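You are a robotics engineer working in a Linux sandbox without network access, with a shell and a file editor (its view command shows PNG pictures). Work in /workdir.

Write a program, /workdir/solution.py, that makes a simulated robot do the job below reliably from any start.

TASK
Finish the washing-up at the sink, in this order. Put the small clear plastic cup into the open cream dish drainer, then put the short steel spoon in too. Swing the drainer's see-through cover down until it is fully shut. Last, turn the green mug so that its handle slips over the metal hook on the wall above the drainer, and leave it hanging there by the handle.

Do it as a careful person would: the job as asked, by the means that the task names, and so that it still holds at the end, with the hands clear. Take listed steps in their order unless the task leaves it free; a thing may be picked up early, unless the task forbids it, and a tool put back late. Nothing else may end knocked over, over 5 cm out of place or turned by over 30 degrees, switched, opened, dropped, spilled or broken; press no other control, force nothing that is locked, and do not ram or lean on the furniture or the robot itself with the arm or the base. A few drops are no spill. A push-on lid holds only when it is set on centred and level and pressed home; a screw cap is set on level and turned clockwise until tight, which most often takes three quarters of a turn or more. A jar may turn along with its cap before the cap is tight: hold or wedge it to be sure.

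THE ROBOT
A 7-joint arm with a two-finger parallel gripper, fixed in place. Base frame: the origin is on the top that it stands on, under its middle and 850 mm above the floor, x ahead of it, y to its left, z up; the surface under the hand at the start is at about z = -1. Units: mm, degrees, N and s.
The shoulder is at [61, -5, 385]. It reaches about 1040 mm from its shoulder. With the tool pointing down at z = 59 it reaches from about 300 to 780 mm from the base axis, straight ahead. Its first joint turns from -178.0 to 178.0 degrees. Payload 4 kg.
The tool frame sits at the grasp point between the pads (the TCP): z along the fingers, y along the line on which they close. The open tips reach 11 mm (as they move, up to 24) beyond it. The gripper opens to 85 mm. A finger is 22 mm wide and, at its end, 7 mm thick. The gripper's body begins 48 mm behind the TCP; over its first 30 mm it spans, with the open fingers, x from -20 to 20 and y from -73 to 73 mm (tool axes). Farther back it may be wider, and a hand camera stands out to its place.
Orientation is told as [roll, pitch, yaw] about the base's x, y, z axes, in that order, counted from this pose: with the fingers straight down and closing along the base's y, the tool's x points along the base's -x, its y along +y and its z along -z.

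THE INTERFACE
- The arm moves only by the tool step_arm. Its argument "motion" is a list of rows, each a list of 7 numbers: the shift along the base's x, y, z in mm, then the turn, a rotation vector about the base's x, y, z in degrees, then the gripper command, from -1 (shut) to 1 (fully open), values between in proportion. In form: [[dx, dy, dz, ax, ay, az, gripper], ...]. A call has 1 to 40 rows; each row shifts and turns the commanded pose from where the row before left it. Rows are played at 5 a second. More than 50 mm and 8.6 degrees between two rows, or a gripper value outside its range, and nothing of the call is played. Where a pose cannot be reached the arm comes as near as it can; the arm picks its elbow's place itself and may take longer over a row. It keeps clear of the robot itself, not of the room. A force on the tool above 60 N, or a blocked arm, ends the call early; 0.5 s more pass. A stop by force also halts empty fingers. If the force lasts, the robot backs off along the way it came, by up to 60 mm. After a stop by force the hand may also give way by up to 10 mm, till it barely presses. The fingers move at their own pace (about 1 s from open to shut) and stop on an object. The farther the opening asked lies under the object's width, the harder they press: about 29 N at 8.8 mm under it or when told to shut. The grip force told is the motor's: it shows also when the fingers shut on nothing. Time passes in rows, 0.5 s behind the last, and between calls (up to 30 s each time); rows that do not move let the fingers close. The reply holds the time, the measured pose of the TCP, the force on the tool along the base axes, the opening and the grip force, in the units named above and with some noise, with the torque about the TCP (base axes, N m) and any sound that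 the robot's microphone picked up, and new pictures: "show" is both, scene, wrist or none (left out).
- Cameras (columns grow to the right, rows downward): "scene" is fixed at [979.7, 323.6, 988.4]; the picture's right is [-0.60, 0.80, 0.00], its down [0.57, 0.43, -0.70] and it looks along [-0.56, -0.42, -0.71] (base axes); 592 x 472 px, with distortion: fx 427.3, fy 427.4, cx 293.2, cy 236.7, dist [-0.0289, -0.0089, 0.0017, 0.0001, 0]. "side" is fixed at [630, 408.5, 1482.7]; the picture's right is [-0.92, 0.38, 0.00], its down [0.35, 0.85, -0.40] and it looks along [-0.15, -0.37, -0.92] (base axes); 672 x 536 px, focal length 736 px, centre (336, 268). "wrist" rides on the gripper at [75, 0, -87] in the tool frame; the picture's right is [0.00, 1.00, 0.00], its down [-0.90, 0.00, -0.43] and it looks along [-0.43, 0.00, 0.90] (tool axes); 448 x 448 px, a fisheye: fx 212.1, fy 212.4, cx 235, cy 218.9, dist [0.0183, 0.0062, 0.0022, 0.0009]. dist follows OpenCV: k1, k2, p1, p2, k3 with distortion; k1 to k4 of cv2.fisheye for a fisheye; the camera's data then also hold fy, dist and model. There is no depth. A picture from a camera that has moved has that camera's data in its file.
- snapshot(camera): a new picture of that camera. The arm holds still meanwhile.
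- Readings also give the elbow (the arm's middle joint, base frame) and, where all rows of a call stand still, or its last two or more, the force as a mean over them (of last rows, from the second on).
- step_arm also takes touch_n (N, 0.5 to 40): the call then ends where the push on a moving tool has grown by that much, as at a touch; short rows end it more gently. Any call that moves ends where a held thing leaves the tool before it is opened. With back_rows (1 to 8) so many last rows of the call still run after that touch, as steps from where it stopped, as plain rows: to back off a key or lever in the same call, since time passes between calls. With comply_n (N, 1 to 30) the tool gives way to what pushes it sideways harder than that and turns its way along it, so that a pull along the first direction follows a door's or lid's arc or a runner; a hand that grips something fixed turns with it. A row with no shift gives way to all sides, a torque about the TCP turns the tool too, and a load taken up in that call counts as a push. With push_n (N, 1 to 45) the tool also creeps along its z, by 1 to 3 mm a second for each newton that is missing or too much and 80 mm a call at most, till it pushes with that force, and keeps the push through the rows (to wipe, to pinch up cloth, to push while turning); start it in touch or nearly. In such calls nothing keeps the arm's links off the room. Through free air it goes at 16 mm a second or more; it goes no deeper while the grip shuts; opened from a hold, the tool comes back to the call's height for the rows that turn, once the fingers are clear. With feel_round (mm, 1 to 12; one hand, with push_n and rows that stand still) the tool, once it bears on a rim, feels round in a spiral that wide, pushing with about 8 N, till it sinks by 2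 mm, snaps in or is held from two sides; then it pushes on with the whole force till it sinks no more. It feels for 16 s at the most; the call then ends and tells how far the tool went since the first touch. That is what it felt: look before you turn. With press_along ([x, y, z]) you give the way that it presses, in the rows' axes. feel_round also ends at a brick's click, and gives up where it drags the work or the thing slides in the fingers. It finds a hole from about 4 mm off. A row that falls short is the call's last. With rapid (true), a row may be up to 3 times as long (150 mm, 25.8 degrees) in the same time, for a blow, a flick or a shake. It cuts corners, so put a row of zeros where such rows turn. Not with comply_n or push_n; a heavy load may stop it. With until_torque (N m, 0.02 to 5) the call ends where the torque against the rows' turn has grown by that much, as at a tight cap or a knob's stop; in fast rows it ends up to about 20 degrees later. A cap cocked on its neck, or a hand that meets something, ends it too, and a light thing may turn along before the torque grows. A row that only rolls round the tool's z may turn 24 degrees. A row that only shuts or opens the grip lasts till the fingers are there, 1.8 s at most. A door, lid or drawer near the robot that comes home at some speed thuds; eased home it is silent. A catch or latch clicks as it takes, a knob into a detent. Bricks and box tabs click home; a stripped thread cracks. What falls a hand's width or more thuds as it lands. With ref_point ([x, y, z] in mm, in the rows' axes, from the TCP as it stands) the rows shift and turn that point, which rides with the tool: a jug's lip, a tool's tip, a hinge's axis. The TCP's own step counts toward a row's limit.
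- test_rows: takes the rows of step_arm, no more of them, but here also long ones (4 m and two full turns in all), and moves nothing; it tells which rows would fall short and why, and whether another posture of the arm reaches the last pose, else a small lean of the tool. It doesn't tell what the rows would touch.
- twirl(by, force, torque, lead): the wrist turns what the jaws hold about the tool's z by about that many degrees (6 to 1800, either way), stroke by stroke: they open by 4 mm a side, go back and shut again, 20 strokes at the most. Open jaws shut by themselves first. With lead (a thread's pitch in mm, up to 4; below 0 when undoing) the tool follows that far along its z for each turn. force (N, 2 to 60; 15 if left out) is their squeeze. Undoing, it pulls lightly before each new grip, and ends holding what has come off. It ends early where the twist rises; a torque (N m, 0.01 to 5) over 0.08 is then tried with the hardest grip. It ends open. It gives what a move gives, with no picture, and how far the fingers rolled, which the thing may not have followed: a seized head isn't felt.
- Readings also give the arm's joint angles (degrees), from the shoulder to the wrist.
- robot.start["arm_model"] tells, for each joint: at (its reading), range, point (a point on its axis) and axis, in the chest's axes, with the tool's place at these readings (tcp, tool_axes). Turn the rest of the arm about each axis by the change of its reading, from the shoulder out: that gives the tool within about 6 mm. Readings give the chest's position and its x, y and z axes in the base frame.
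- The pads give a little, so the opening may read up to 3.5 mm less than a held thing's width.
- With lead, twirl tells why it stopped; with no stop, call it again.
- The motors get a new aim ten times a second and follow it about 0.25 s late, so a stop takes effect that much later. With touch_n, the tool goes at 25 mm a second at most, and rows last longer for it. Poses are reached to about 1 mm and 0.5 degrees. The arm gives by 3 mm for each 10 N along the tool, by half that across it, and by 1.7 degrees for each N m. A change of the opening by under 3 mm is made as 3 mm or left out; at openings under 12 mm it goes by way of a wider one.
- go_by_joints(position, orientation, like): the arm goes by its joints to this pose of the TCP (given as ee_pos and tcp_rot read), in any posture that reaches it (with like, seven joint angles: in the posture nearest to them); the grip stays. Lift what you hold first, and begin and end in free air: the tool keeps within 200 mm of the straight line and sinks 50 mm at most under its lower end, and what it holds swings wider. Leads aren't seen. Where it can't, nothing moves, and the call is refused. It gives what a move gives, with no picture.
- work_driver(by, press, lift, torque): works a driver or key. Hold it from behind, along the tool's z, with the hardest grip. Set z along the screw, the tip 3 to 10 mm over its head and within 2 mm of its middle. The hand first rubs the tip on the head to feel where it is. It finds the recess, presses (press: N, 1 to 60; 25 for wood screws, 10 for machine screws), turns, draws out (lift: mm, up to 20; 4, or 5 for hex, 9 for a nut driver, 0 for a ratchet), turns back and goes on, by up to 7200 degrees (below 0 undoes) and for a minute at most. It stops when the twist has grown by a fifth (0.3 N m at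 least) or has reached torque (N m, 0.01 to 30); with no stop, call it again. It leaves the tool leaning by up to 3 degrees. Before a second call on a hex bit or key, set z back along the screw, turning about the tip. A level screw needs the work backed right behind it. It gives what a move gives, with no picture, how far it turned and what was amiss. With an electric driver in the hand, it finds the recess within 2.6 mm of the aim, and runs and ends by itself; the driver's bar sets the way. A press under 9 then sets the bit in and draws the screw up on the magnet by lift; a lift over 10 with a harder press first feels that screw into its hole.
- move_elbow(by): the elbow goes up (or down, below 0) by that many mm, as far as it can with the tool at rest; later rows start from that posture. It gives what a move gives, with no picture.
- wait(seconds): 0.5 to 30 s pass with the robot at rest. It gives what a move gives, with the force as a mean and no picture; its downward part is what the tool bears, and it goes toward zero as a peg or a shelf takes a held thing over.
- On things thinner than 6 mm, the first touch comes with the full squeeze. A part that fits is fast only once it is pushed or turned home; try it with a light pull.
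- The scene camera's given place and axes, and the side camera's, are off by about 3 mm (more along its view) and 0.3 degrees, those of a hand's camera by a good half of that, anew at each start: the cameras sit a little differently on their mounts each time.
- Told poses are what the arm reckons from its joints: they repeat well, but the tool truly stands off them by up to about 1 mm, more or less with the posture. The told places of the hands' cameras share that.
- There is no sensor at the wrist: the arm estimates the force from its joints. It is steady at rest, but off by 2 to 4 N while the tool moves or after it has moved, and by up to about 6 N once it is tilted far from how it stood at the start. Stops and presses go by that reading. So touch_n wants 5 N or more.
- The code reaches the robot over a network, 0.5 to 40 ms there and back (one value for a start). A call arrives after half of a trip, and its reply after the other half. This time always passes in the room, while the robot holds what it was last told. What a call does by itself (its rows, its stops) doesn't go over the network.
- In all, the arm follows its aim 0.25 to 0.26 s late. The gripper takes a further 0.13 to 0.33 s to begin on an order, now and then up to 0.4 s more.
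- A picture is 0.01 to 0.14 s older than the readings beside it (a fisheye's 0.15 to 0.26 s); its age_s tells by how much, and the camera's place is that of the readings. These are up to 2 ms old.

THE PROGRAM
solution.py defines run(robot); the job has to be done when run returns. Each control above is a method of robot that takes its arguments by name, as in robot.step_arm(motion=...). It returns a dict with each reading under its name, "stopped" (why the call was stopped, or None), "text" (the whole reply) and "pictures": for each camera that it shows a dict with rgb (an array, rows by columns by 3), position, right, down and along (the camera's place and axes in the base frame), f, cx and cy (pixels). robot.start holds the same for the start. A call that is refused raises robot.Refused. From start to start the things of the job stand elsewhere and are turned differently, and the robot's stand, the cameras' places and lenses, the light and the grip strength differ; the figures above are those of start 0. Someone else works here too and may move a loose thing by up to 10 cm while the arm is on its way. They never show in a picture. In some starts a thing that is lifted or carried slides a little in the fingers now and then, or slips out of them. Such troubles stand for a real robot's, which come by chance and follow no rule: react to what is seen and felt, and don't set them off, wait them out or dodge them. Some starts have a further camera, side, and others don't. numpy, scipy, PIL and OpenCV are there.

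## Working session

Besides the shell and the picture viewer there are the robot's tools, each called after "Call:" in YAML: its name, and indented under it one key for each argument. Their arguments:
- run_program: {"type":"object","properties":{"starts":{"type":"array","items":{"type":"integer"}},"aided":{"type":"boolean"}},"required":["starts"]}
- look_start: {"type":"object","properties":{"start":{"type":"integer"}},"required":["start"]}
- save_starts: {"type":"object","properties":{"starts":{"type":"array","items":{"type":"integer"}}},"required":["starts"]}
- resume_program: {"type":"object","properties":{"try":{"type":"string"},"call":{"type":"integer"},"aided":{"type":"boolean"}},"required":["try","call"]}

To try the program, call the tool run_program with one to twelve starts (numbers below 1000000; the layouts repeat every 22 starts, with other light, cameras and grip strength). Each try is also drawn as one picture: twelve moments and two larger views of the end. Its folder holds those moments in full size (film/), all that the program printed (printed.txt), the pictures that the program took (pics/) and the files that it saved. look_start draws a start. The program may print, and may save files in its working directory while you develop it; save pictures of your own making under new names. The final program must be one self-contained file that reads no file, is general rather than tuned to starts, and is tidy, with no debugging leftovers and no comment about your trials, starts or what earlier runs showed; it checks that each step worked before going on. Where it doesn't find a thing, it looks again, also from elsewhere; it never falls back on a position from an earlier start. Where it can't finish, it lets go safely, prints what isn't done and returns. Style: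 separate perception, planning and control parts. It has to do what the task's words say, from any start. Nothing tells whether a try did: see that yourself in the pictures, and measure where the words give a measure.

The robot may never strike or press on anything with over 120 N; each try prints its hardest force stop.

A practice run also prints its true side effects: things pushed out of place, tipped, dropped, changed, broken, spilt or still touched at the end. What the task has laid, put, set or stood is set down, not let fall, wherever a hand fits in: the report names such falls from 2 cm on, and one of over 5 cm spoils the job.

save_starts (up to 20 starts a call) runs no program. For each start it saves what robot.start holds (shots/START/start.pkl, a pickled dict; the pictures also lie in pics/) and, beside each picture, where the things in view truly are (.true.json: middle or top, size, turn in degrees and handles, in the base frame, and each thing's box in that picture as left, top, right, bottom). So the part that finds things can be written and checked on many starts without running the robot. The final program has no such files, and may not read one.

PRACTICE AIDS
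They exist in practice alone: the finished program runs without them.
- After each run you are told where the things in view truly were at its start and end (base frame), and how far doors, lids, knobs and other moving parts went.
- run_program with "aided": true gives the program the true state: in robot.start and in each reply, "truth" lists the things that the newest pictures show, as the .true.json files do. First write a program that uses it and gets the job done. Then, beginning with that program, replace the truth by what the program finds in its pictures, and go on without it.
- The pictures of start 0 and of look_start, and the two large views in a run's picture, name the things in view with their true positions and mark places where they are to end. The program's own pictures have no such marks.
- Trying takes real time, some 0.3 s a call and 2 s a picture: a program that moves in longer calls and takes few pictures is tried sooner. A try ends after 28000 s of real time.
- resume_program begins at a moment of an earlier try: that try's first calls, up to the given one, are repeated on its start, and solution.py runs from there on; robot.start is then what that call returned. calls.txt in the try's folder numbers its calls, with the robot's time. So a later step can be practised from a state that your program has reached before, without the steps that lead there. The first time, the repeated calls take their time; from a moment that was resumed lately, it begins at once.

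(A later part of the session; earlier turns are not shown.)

```bash
cd /workdir && ls && wc -l src/* dev/flow1.py && cat src/0_common.py src/1_shapes.py
```

```text
P.sh
all.txt
dev
mk.sh
mont.py
mt.py
pics
runs
shots
solution.py
src
start0
tr.py
util.py
view
x.sh
  102 src/0_common.py
   31 src/1_shapes.py
  308 src/2_perception.py
  104 src/2b_things.py
  312 src/3_planning.py
  127 src/3b_plans.py
   91 src/4_control.py
  104 dev/flow1.py
 1179 total
"""Washing-up at the sink: cup and spoon into the drainer, cover shut, mug onto its hook.

Lengths are in mm, angles in degrees, forces in N. Poses are 4x4 matrices in the base frame.
The drainer's own frame lies on the counter under the middle of the cover's hinge:
x along the hinge (towards the ribs), y out of the drainer's front, z up.
"""
import itertools
from dataclasses import dataclass, replace

import cv2
import numpy as np
from scipy import ndimage, optimize
from scipy.spatial.transform import Rotation

# ======================================================================================
# Geometry
# ======================================================================================

X, Y, Z = np.eye(3)


class Trouble(Exception):
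    """A step did not work out."""


def unit(v):
    v = np.asarray(v, float)
    return v / np.linalg.norm(v, axis=-1, keepdims=True)


def heading(angle):
    """Level unit vector(s) at this angle from x."""
    a = np.radians(angle)
    return np.stack([np.cos(a), np.sin(a), np.zeros_like(a)], -1)


def bearing(v):
    return np.degrees(np.arctan2(v[1], v[0]))


def wrap(angle):
    return (angle + 180) % 360 - 180


def shift(*offset):
    pose = np.eye(4)
    pose[:3, 3] = np.hstack(offset)
    return pose


def turn(axis, angle, about=(0, 0, 0)):
    pose = np.eye(4)
    pose[:3, :3] = Rotation.from_rotvec(unit(axis) * angle, degrees=True).as_matrix()
    pose[:3, 3] = about - pose[:3, :3] @ about
    return pose


def frame(origin, z, x):
    """The pose at origin with this z axis and its x axis as near to x as can be."""
    z = unit(z)
    x = unit(x - z * np.dot(x, z))
    pose = shift(origin)
    pose[:3, :3] = np.column_stack([x, np.cross(z, x), z])
    return pose


def standing(x, y, z, yaw):
    return shift(x, y, z) @ turn(Z, yaw)


def invert(pose):
    return np.linalg.inv(pose)


def apply(pose, points):
    return np.asarray(points, float) @ pose[:3, :3].T + pose[:3, 3]


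def difference(a, b):
    """Shift and rotation vector that take pose a to pose b."""
    return b[:3, 3] - a[:3, 3], Rotation.from_matrix(b[:3, :3] @ a[:3, :3].T).as_rotvec(degrees=True)


def distance(a, b):
    """How far two poses are apart, in mm and in degrees."""
    move, spin = difference(a, b)
    return np.linalg.norm(move), np.linalg.norm(spin)


def subdivide(poses, step, angle):
    """The poses after the first, with so many more between them that no gap exceeds step or angle."""
    result = []
    for a, b in zip(poses, poses[1:]):
        move, spin = difference(a, b)
        count = max(1, int(np.ceil(max(np.linalg.norm(move) / step, np.linalg.norm(spin) / angle))))
        for part in np.arange(1, count + 1) / count:
            pose = shift(a[:3, 3] + part * move)
            pose[:3, :3] = Rotation.from_rotvec(part * spin, degrees=True).as_matrix() @ a[:3, :3]
            result.append(pose)
    return result


# ======================================================================================
# Shapes of the things and of the hand
# ======================================================================================

COUNTER_Z = 3.0
TUB_RIM_Z, TUB_FLOOR_Z = 127.0, 18.0
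TUB_RIM = (198.0, -163.0, 223.0, 52.0)          # half width, back, front, corner radius
TUB_RIM_WIDTH = 14.5
RIBS_X, RIBS_Y, RIBS_Z = 0.5 + 33.7 * np.arange(5), (-90.0, 145.0), 51.0
HINGE = np.array([0.0, 0.0, 279.0])
COVER_OPEN = 112.0
COVER_PROFILE = [(0, 279), (120, 274), (175, 246), (208, 195), (212, 130)]      # (y, z) when shut
TAB = np.array([0.0, 222.0, 133.0])             # middle of the cover's white tab when shut
TAB_SIZE = (100.0, 24.0, 5.0)

CUP_HEIGHT, CUP_TOP_R, CUP_FOOT_R = 81.0, 36.7, 24.5
MUG_HEIGHT, MUG_R, MUG_BODY_R = 78.0, 39.0, 37.0
MUG_HANDLE = [(40, 0, 66.5), (54, 0, 66), (63.5, 0, 60), (66.5, 0, 50), (65.5, 0, 30), (57.5, 0, 20), (40, 0, 13.5)]
HOOK_WIRE = [(0, 10.5, 553), (0, 10.5, 497), (0, 22, 485), (0, 33, 486), (0, 41.5, 495), (0, 42.5, 512)]
WALL_BEHIND_HINGE = 175.0

FINGER_REACH = 24.0                             # the shut fingers' tips beyond the TCP
FULL_OPENING = 85.0
CAMERA_IN_TOOL = frame((75, 0, -87), (-0.43, 0, 0.903), X)


def cover_pose(angle):
    """The motion, in the drainer's frame, that opens the shut cover by this angle."""
    return turn(X, angle, HINGE)
```

```bash
cd /workdir && cat src/2_perception.py src/2b_things.py
```

```text
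# ======================================================================================
# Perception
# ======================================================================================

class View:
    """A picture with its camera, and the fields of edges and colours that things are told by."""

    def __init__(self, picture, balls=()):
        self.eye = np.array(picture["position"], float)
        self.axes = np.array([picture[name] for name in ("right", "down", "along")], float)
        self.focal = np.float32([picture["f"], picture.get("fy", picture["f"])])
        self.middle = np.float32([picture["cx"], picture["cy"]])
        self.dist = np.float32(picture["dist"] if picture.get("dist") is not None else np.zeros(5))
        self.fisheye = picture.get("model") == "fisheye"
        rgb = picture["rgb"].astype(np.float32)
        self.clear = self.clear_pixels(rgb.shape[:2], balls)
        self.colour = cv2.GaussianBlur(rgb, (0, 0), 0.8)
        self.light = np.log(self.colour.mean(2) + 8)
        self.green = self.greenness()
        sharp = self.edge_field()
        self.edges = [cv2.GaussianBlur(np.dstack([sharp, self.clear]), (0, 0), blur) for blur in (0.8, 2.2)]

    def clear_pixels(self, size, balls):
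        """1 where the picture shows the room, 0 on the robot and outside the lens's circle."""
        clear = np.ones(size, np.float32)
        if self.fisheye:
            rows, columns = np.indices(size)
            clear *= np.hypot(columns - size[1] / 2, rows - size[0] / 2) < 0.52 * size[0]
        for *centre, radius in balls:
            ray = centre - self.eye
            length = np.linalg.norm(ray)
            if length > 1.2 * radius and ray @ self.axes[2] > 0.2 * length:
                circle = heading(np.arange(0, 360, 22.5)) * radius / np.sqrt(1 - (radius / length) ** 2)
                corners = self.pixels(apply(frame(centre, ray, self.axes[0]), circle))
                cv2.fillConvexPoly(clear, np.round(corners).astype(np.int32), 0)
        return clear

    def greenness(self):
        """Near 1 on the mug's colour, whatever the camera's colour cast."""
        logs = np.log(self.colour + 8)
        logs -= np.median(logs[::4, ::4][self.clear[::4, ::4] > 0], axis=0)
        excess = logs[..., 1] - 0.75 * logs[..., 0] - 0.25 * logs[..., 2]
        return np.clip((excess - 0.14) / 0.12, 0, 1) * self.clear

    def edge_field(self):
        """Direction of the edge at each pixel as a doubled angle; near unit length where it stands out of the grain."""
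        root = np.sqrt(self.colour + 4)
        red, green, blue = cv2.split(root)
        channels = cv2.merge([(red + green + blue) / 3, 0.5 * (red - green), 0.35 * (green - blue)])
        dx, dy = cv2.Scharr(channels, -1, 1, 0), cv2.Scharr(channels, -1, 0, 1)
        xx, yy, xy = (cv2.GaussianBlur((a * b).sum(2), (0, 0), 0.8) for a, b in ((dx, dx), (dy, dy), (dx, dy)))
        grain = np.percentile((xx + yy)[::3, ::3][self.clear[::3, ::3] > 0], 25)
        shading = sum((cv2.GaussianBlur(slope, (0, 0), 3) ** 2).sum(2) for slope in (dx, dy))
        return np.dstack([yy - xx, -2 * xy]) * (self.clear / (xx + yy + 2 * shading + 0.8 * grain))[..., None]

    def pixels(self, points):
        """Column and row of each point."""
        return np.stack(self.lens(*np.moveaxis((points - self.eye) @ self.axes.T, -1, 0)), -1)

    def lens(self, x, y, z):
        """Column and row of points given in the camera's own axes."""
        k = self.dist
        if self.fisheye:
            spread = np.sqrt(x * x + y * y + 1e-9)
            angle = np.arctan2(spread, z)
            square = angle * angle
            scale = angle * (1 + square * (k[0] + square * (k[1] + square * (k[2] + square * k[3])))) / spread
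            a, b = x * scale, y * scale
        else:
            depth = np.maximum(z, 1)
            a, b = np.clip(x / depth, -1.2, 1.2), np.clip(y / depth, -1.2, 1.2)
            square = a * a + b * b
            scale = 1 + square * (k[0] + square * (k[1] + square * k[4])) + 2 * (k[2] * b + k[3] * a)
            a, b = a * scale + k[3] * square, b * scale + k[2] * square
        return self.focal[0] * a + self.middle[0], self.focal[1] * b + self.middle[1]

    def relative(self, poses):
        """Turns and shifts from the poses' frames into the camera's, and the camera's place in those frames."""
        offsets = poses[:, :3, 3] - self.eye
        eyes = -np.einsum("mij,mi->mj", poses[:, :3, :3], offsets)
        return np.float32(self.axes @ poses[:, :3, :3]), np.float32(offsets @ self.axes.T)[..., None], np.float32(eyes)

    def read(self, field, poses, points):
        """The field's values (poses, points) where a thing's points appear; 0 outside the picture."""
        turns, shifts, _ = self.relative(poses)
        return cv2.remap(field, *self.lens(*np.moveaxis(turns @ np.float32(points).T + shifts, 1, 0)), cv2.INTER_LINEAR)

    def support(self, poses, outline, blurred=False):
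        """How well the picture's edges run along an outline at each of the poses, from -1 to 1."""
        turns, shifts, eyes = self.relative(poses)
        points, tangents, weights = outline(eyes)
        points = turns @ np.swapaxes(points, -1, -2) + shifts
        ahead = points + turns @ np.swapaxes(tangents, -1, -2)
        (column, row), (next_column, next_row) = (self.lens(*np.moveaxis(p, 1, 0)) for p in (points, ahead))
        dx, dy = next_column - column, next_row - row
        field = cv2.remap(self.edges[blurred], column, row, cv2.INTER_LINEAR)
        share = weights / (dx * dx + dy * dy + 1e-6)
        cosines, sines = share * (dx * dx - dy * dy), share * 2 * dx * dy
        total = weights.sum(-1)
        agreement = (cosines * field[..., 0] + sines * field[..., 1]).sum(-1)
        mean = (weights[..., None] * field).sum(-2)
        streaks = (cosines.sum(-1) * mean[:, 0] + sines.sum(-1) * mean[:, 1]) / total
        return (agreement - 0.5 * streaks) / np.maximum(mean[:, 2], 0.7 * total)


# An outline is a function of the camera's places (m, 3) in the thing's frame that gives
# points (m, k, 3), their tangents (m, k, 3) and their weights (m, k); m may be left out.

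def ring(radius, height, count, weight=1.0):
    angles = np.arange(count) * 360 / count
    return radius * heading(angles) + height * Z, heading(angles + 90), np.full(count, weight)


def stroke(corners, step, weight=1.0):
    """Evenly spread points along a line through these corners."""
    corners = np.array(corners, float)
    run = np.r_[0, np.cumsum(np.linalg.norm(np.diff(corners, axis=0), axis=1))]
    marks = np.linspace(0, run[-1], max(1, round(run[-1] / step)) + 1)
    ends = np.stack([np.interp(marks, run, axis) for axis in corners.T], -1)
    return (ends[1:] + ends[:-1]) / 2, unit(np.diff(ends, axis=0)), np.full(len(ends) - 1, weight)


def rectangle(middle, first, second):
    return [middle + a * first / 2 + b * second / 2 for a, b in ((1, 1), (-1, 1), (-1, -1), (1, -1), (1, 1))]


def rim_line(inset):
    half, back, front, radius = TUB_RIM
    centres = [(half - radius, front - radius), (radius - half, front - radius),
               (radius - half, back + radius), (half - radius, back + radius)]
    line = [(*centre, TUB_RIM_Z) + (radius - inset) * heading(90 * quarter + angle)
            for quarter, centre in enumerate(centres) for angle in range(0, 91, 15)]
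    return line + line[:1]


def flanks(eyes, foot, top, height, weight, count=6):
    """The two lines along which a cone is seen edge-on."""
    aside = np.hypot(eyes[:, 0], eyes[:, 1]) + 1e-6
    graze = (foot + (top - foot) * eyes[:, 2] / height) / aside
    sides = heading(bearing(eyes.T)[:, None] + np.outer(np.degrees(np.arccos(np.clip(graze, -1, 1))), np.float32([1, -1])))
    runs = np.repeat((top - foot) * sides + np.float32(height * Z), count, 1)
    parts = np.tile(np.linspace(0.2, 0.8, count, dtype=np.float32), 2)[:, None]
    slant = np.minimum(1.5 * aside / np.hypot(aside, eyes[:, 2] - height / 2), 1)
    weights = np.repeat((weight * slant * (np.abs(graze) < 0.95))[:, None], 2 * count, 1)
    return np.repeat(foot * sides, count, 1) + parts * runs, runs / height, weights


def tube(eyes, line, radius):
    """The two edges of a round rod along a line."""
    middle, along, weights = line
    across = np.cross(along, unit(eyes[:, None] - middle))
    slant = np.linalg.norm(across, axis=-1) + 1e-6
    return [(middle + side * across / slant[..., None], along, weights * slant ** 2) for side in (-radius, radius)]


def joined(eyes, *lines):
    points, tangents, weights = zip(*lines)
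    return [np.concatenate([np.broadcast_to(np.float32(part), (len(eyes),) + part.shape[-rank:]) for part in parts], 1)
            for parts, rank in ((points, 2), (tangents, 2), (weights, 1))]


def fixed(*lines):
    """The outline of lines that look the same from everywhere."""
    arrays = [np.float32(np.concatenate(parts)) for parts in zip(*lines)]
    return lambda eyes: arrays


def cup_outline(eyes):
    return joined(eyes, ring(CUP_TOP_R, CUP_HEIGHT - 1, 36), ring(CUP_FOOT_R, 1, 20, 0.8),
                  flanks(eyes, CUP_FOOT_R, CUP_TOP_R - 1.2, CUP_HEIGHT, 1.0))


def behind_mug(points, eyes):
    """Whether the mug's body hides these points."""
    rays = eyes[:, None] - points
    level = (rays[..., :2] ** 2).sum(-1) + 1e-6
    middle = -(points[..., :2] * rays[..., :2]).sum(-1) / level
    half = np.sqrt(np.maximum(middle ** 2 - ((points[..., :2] ** 2).sum(-1) - MUG_BODY_R ** 2) / level, 0))
    ends = np.sort([(z - points[..., 2]) / (rays[..., 2] + 1e-6) for z in (0, MUG_HEIGHT)], axis=0)
    return np.maximum(np.maximum(middle - half, ends[0]), 0.01) < np.minimum(middle + half, ends[1])


def mug_outline(eyes):
    floor, floor_along, floor_weights = ring(MUG_BODY_R - 2, 5, 24, 0.5)
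    rays = eyes[:, None] - floor
    mouth = floor + rays * ((MUG_HEIGHT - 5) / np.maximum(rays[..., 2:], 1))
    foot, foot_along, foot_weights = ring(MUG_BODY_R, 2, 24, 0.5)
    handle, along, weights = stroke(MUG_HANDLE, 6)
    return joined(eyes, ring(MUG_R, MUG_HEIGHT, 40), flanks(eyes, MUG_BODY_R, MUG_BODY_R, MUG_HEIGHT, 0.5),
                  (floor, floor_along, floor_weights * (np.hypot(mouth[..., 0], mouth[..., 1]) < MUG_R - 4)),
                  (foot, foot_along, foot_weights * ~behind_mug(1.04 * foot, eyes)),
                  *tube(eyes, (handle, along, weights * ~behind_mug(handle, eyes)), 3.5))


def hook_outline(eyes):
    return joined(eyes, *tube(eyes, stroke(HOOK_WIRE, 5), 1.2), stroke(rectangle((0, 2, 561.5), 71 * X, 74.5 * Z), 7),
                  stroke(rectangle((0, 7, 558), 27 * X, 27 * Z), 6))


SPOON_OUTLINE = fixed(stroke([(15, 6, 9), (-63, 7.5, 3), (-63, -7.5, 3), (15, -6, 9)], 5),
                      stroke((41.5, 0, 11) + heading(np.linspace(-160, 160, 25)) * (27.5, 20, 0), 5))
RIM_OUTLINE = fixed(stroke(rim_line(TUB_RIM_WIDTH / 2), 36))
DRAINER_OUTLINE = fixed(stroke(rim_line(0), 18), stroke(rim_line(TUB_RIM_WIDTH), 18),
                        *(stroke([(x, y, RIBS_Z) for y in RIBS_Y], 24, 1.5) for x in RIBS_X))
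COVER_OUTLINE = fixed(stroke(rectangle(TAB, TAB_SIZE[0] * X, TAB_SIZE[1] * Y), 6),
                      *(stroke([(x, 0, 140), (x, 0, 240)], 12) for x in (-183, 183)))
TAB_OUTLINE = fixed(*(stroke([TAB + (x, y, 2.5) for x in (-50, 50)], 8) for y in (-12, 12)),
                    *(stroke([TAB + (x, y, 2.5) for y in (-11, 11)], 2) for x in (-50, 50)))


def nudges(steps):
    """Poses from rows of shifts and rotation vectors."""
    poses = np.tile(np.eye(4), (len(steps), 1, 1))
    poses[:, :3, 3] = steps[:, :3]
    poses[:, :3, :3] = Rotation.from_rotvec(steps[:, 3:], degrees=True).as_matrix()
    return poses


def lattice(xs, ys, zs=(0,), yaws=(0,)):
    """Level poses for all combinations of these values."""
    return nudges(np.stack([a.ravel() for a in np.meshgrid(xs, ys, zs, 0.0, 0.0, yaws)], 1))


def backing(views, outline, blurred=False):
    """A score for poses: the outline's mean support in these views."""
    def score(poses):
        batches = np.array_split(poses, 1 + len(poses) // 4000)
        return np.mean([np.concatenate([view.support(batch, outline, blurred) for batch in batches]) for view in views], 0)
    return score


def peaks(poses, scores, count, apart):
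    """The best poses that differ from one another in place or heading."""
    scores, found = scores.copy(), []
    while len(found) < count and np.isfinite(scores).any():
        found.append(poses[scores.argmax()])
        near = np.linalg.norm(poses[:, :3, 3] - found[-1][:3, 3], axis=1) < apart
        scores[near & (poses[:, :3, 0] @ found[-1][:3, 0] > 0.8)] = -np.inf
    return found


def climb(score, pose, spread, pivot=None, caution=0.0, rounds=7, count=56):
    """The best-scoring pose near this one, and its score.

    spread tells how far it may well be off along and about the pivot's axes; caution prices going that far.
    """
    random = np.random.default_rng(0)
    pivot = pose if pivot is None else pivot
    rest = invert(pivot) @ pose
    mean, scatter = np.zeros(6), np.eye(6)
    for _ in range(rounds):
        steps = (mean + random.normal(size=(count, 6)) @ np.linalg.cholesky(scatter).T) * np.greater(spread, 0)
        worth = score(pivot @ nudges(steps * spread) @ rest) - caution * (steps ** 2).sum(1)
        best = steps[np.argsort(-worth)[:count // 7]]
        mean, scatter = best.mean(0), 0.75 * np.cov(best.T) + 0.25 * scatter + 1e-6 * np.eye(6)
    found = pivot @ nudges(mean[None] * spread) @ rest
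    return found[0], float(score(found)[0])


def best_fit(fits):
    return max(fits, key=lambda fit: fit[1], default=(None, -1.0))


def search(views, outline, poses, spread, count=4):
    """The outline's best fit at or near any of these poses, and its score."""
    starts = peaks(poses, backing(views, outline, True)(poses), count, 25)
    return best_fit(climb(backing(views, outline), start, spread) for start in starts)


def find_drainer(view):
    """The drainer's frame, anywhere within the arm's reach, and its score."""
    middles = lattice(np.arange(-300, 900, 14), np.arange(-800, 800, 14), yaws=range(0, 90, 5))
    middles = middles[np.abs(np.linalg.norm(middles[:, :2, 3], axis=1) - 550) < 300]
    hinge = shift(0, -(TUB_RIM[1] + TUB_RIM[2]) / 2, 0)
    starts = peaks(middles, backing([view], RIM_OUTLINE, True)(middles @ hinge), 4, 40)
    rough = [climb(backing([view], DRAINER_OUTLINE, True), start @ turn(Z, quarter) @ hinge, (8, 8, 0, 0, 0, 2.5), rounds=5)
             for start in starts for quarter in (0, 90, 180, 270)]
    return search([view], DRAINER_OUTLINE, np.array([pose for pose, _ in rough]), (4, 4, 0, 0, 0, 1), 6)


def find_open_cover(view, drainer):
    """The angle at which the cover's tab shows as a bright plate, and its score."""
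    angles = np.arange(20, 126, 0.5)
    poses = np.array([drainer @ cover_pose(angle) for angle in angles])
    patches = [((-40, 0, 40), (-5, 5)), ((-66, -62), (-5, 0, 5)), ((62, 66), (-5, 0, 5)),
               ((-40, 0, 40), (-24, -20)), ((-40, 0, 40), (20, 24))]
    plate, *around = (view.read(view.light, poses, TAB + lattice(*patch)[:, :3, 3]).mean(1) for patch in patches)
    scores = view.support(poses, COVER_OUTLINE) + np.clip(plate - np.max(around, 0), -0.3, 0.3)
    return angles[scores.argmax()], scores.max()


def find_low_cover(view, drainer):
    """The angle of a shut or nearly shut cover whose tab is seen from above, and its score."""
    angles = np.arange(-1, 20, 0.2)
    scores = view.support(np.array([drainer @ cover_pose(angle) for angle in angles]), TAB_OUTLINE)
    return angles[scores.argmax()], scores.max()


def find_hook(view, drainer):
    """The hook's frame, anywhere on the wall above the drainer, and its score."""
    wall = drainer @ shift(0, -WALL_BEHIND_HINGE, 0)
    return search([view], hook_outline, wall @ lattice(np.arange(-260, 260, 4), 0, np.arange(-120, 120, 4)), (3, 0, 3, 0, 0, 0))


def refine_hook(views, hook):
    """The hook's frame from close views on it, and its score."""
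    steps = np.arange(-30, 31, 3)
    return search(views, hook_outline, hook @ lattice(steps, steps, steps), (2, 2, 2, 0, 0, 0))


@dataclass
class Kind:
    """How a loose thing looks and lies. A rest is its pose in a level frame, with the headings worth trying."""

    outline: object
    rests: dict
    core: np.ndarray
    green: bool
    sure: float


@dataclass
class Thing:
    """A loose thing as it was found: its place is a level frame on the surface under it."""

    name: str
    rest: str
    place: np.ndarray
    score: float

    @property
    def lie(self):
        return KINDS[self.name].rests[self.rest][0]

    @property
    def pose(self):
        return self.place @ self.lie


def on_its_side(foot, top, height, roll=0.0):
    """A vessel lying with its mouth towards x."""
    taper = np.degrees(np.arctan2(top - foot, height))
    return shift(-height / 2, 0, 0) @ turn(Y, 90 - taper) @ shift(-foot, 0, 0) @ turn(Z, roll)


def on_its_head(height):
    return turn(X, 180, height / 2 * Z)


KINDS = {
    "cup": Kind(cup_outline, {"upright": (np.eye(4), [0]), "inverted": (on_its_head(CUP_HEIGHT), [0]),
                              "lying": (on_its_side(CUP_FOOT_R, CUP_TOP_R + 1, CUP_HEIGHT), range(0, 360, 12))},
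                np.vstack([ring(18, z, 4)[0] for z in (30, 70)]), False, 0.34),
    "spoon": Kind(SPOON_OUTLINE, {"upright": (np.eye(4), range(0, 360, 8))},
                  np.array([(x, 0, 8) for x in (-40, 0, 40)]), False, 0.42),
    "mug": Kind(mug_outline, {"upright": (np.eye(4), range(0, 360, 8)), "inverted": (on_its_head(MUG_HEIGHT), range(0, 360, 8)),
                              "lying left": (on_its_side(MUG_BODY_R, MUG_R + 2, MUG_HEIGHT, 58), range(0, 360, 8)),
                              "lying right": (on_its_side(MUG_BODY_R, MUG_R + 2, MUG_HEIGHT, -58), range(0, 360, 8))},
                np.vstack([ring(31, 68, 12)[0], stroke(MUG_HANDLE[1:-1], 10)[0]]), True, 0.55),
}


def in_tub(spots):
    """Whether spots in the drainer's frame lie within the rim."""
    half, back, front, _ = TUB_RIM
    return (np.abs(spots[..., 0]) < half) & (spots[..., 1] > back) & (spots[..., 1] < front)


def open_spots(drainer, eye, step):
    """Level frames on the counter, the tub's floor and its ribs that the tub's wall does not hide from the eye."""
    frames = lattice(np.arange(-330, 420, step), np.arange(-150, 430, step))
    x, y = frames[:, :2, 3].T
    inside = (np.abs(x) < 150) & (y > -105) & (y < 175)
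    frames[:, 2, 3] = np.where(inside, np.where(x < RIBS_X[0] - 12, TUB_FLOOR_Z, RIBS_Z), COUNTER_Z)
    eye, tops = apply(invert(drainer), eye), frames[:, :3, 3] + 15 * Z
    at_rim = tops + (eye - tops) * (TUB_RIM_Z - tops[:, 2:]) / (eye[2] - tops[:, 2:])
    beside = (np.abs(x) > 185) | (y > 205)
    return drainer @ frames[np.where(in_tub(at_rim), inside, beside)]


def likeness(views, kind, blurred=False):
    """A score for poses of a thing, from its outline and its colour."""
    edges = backing(views, kind.outline, blurred)

    def score(poses):
        green = np.mean([view.read(view.green, poses, kind.core).mean(1) for view in views], 0)
        return edges(poses) + (0.2 if kind.green else -0.4) * green
    return score


def find_thing(view, drainer, name, rests, near=None, reach=130.0):
    """The best match for a thing in one of these rests, anywhere in view or near a spot; None if there is no room."""
    kind, finds = KINDS[name], []
    spots = open_spots(drainer, view.eye, 5)
    if near is not None:
        spots = spots[np.linalg.norm(spots[:, :2, 3] - near[:2], axis=1) < reach]
    for rest in rests if len(spots) else ():
        lie, yaws = kind.rests[rest]
        clear, green = (view.read(field, spots @ lie, kind.core).mean(1) for field in (view.clear, view.green))
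        likely = spots[(clear > 0.5) & ((green > 0.3) == kind.green)]
        poses = (likely[:, None] @ lattice(0, 0, yaws=yaws)).reshape(-1, 4, 4)
        if len(poses):
            scores = np.concatenate([likeness([view], kind, True)(part @ lie) for part in np.array_split(poses, 1 + len(poses) // 30000)])
            finds += [refine_thing([view], Thing(name, rest, place, 0.0)) for place in peaks(poses, scores, 5, 20)]
    return max(finds, key=lambda thing: thing.score, default=None)


def refine_thing(views, thing, caution=0.0):
    kind = KINDS[thing.name]
    spread = (3, 3, 0, 0, 0, 3 * (len(kind.rests[thing.rest][1]) > 1))
    pose, score = climb(likeness(views, kind), thing.pose, spread, thing.place, caution)
    return replace(thing, place=pose @ invert(thing.lie), score=score)
```

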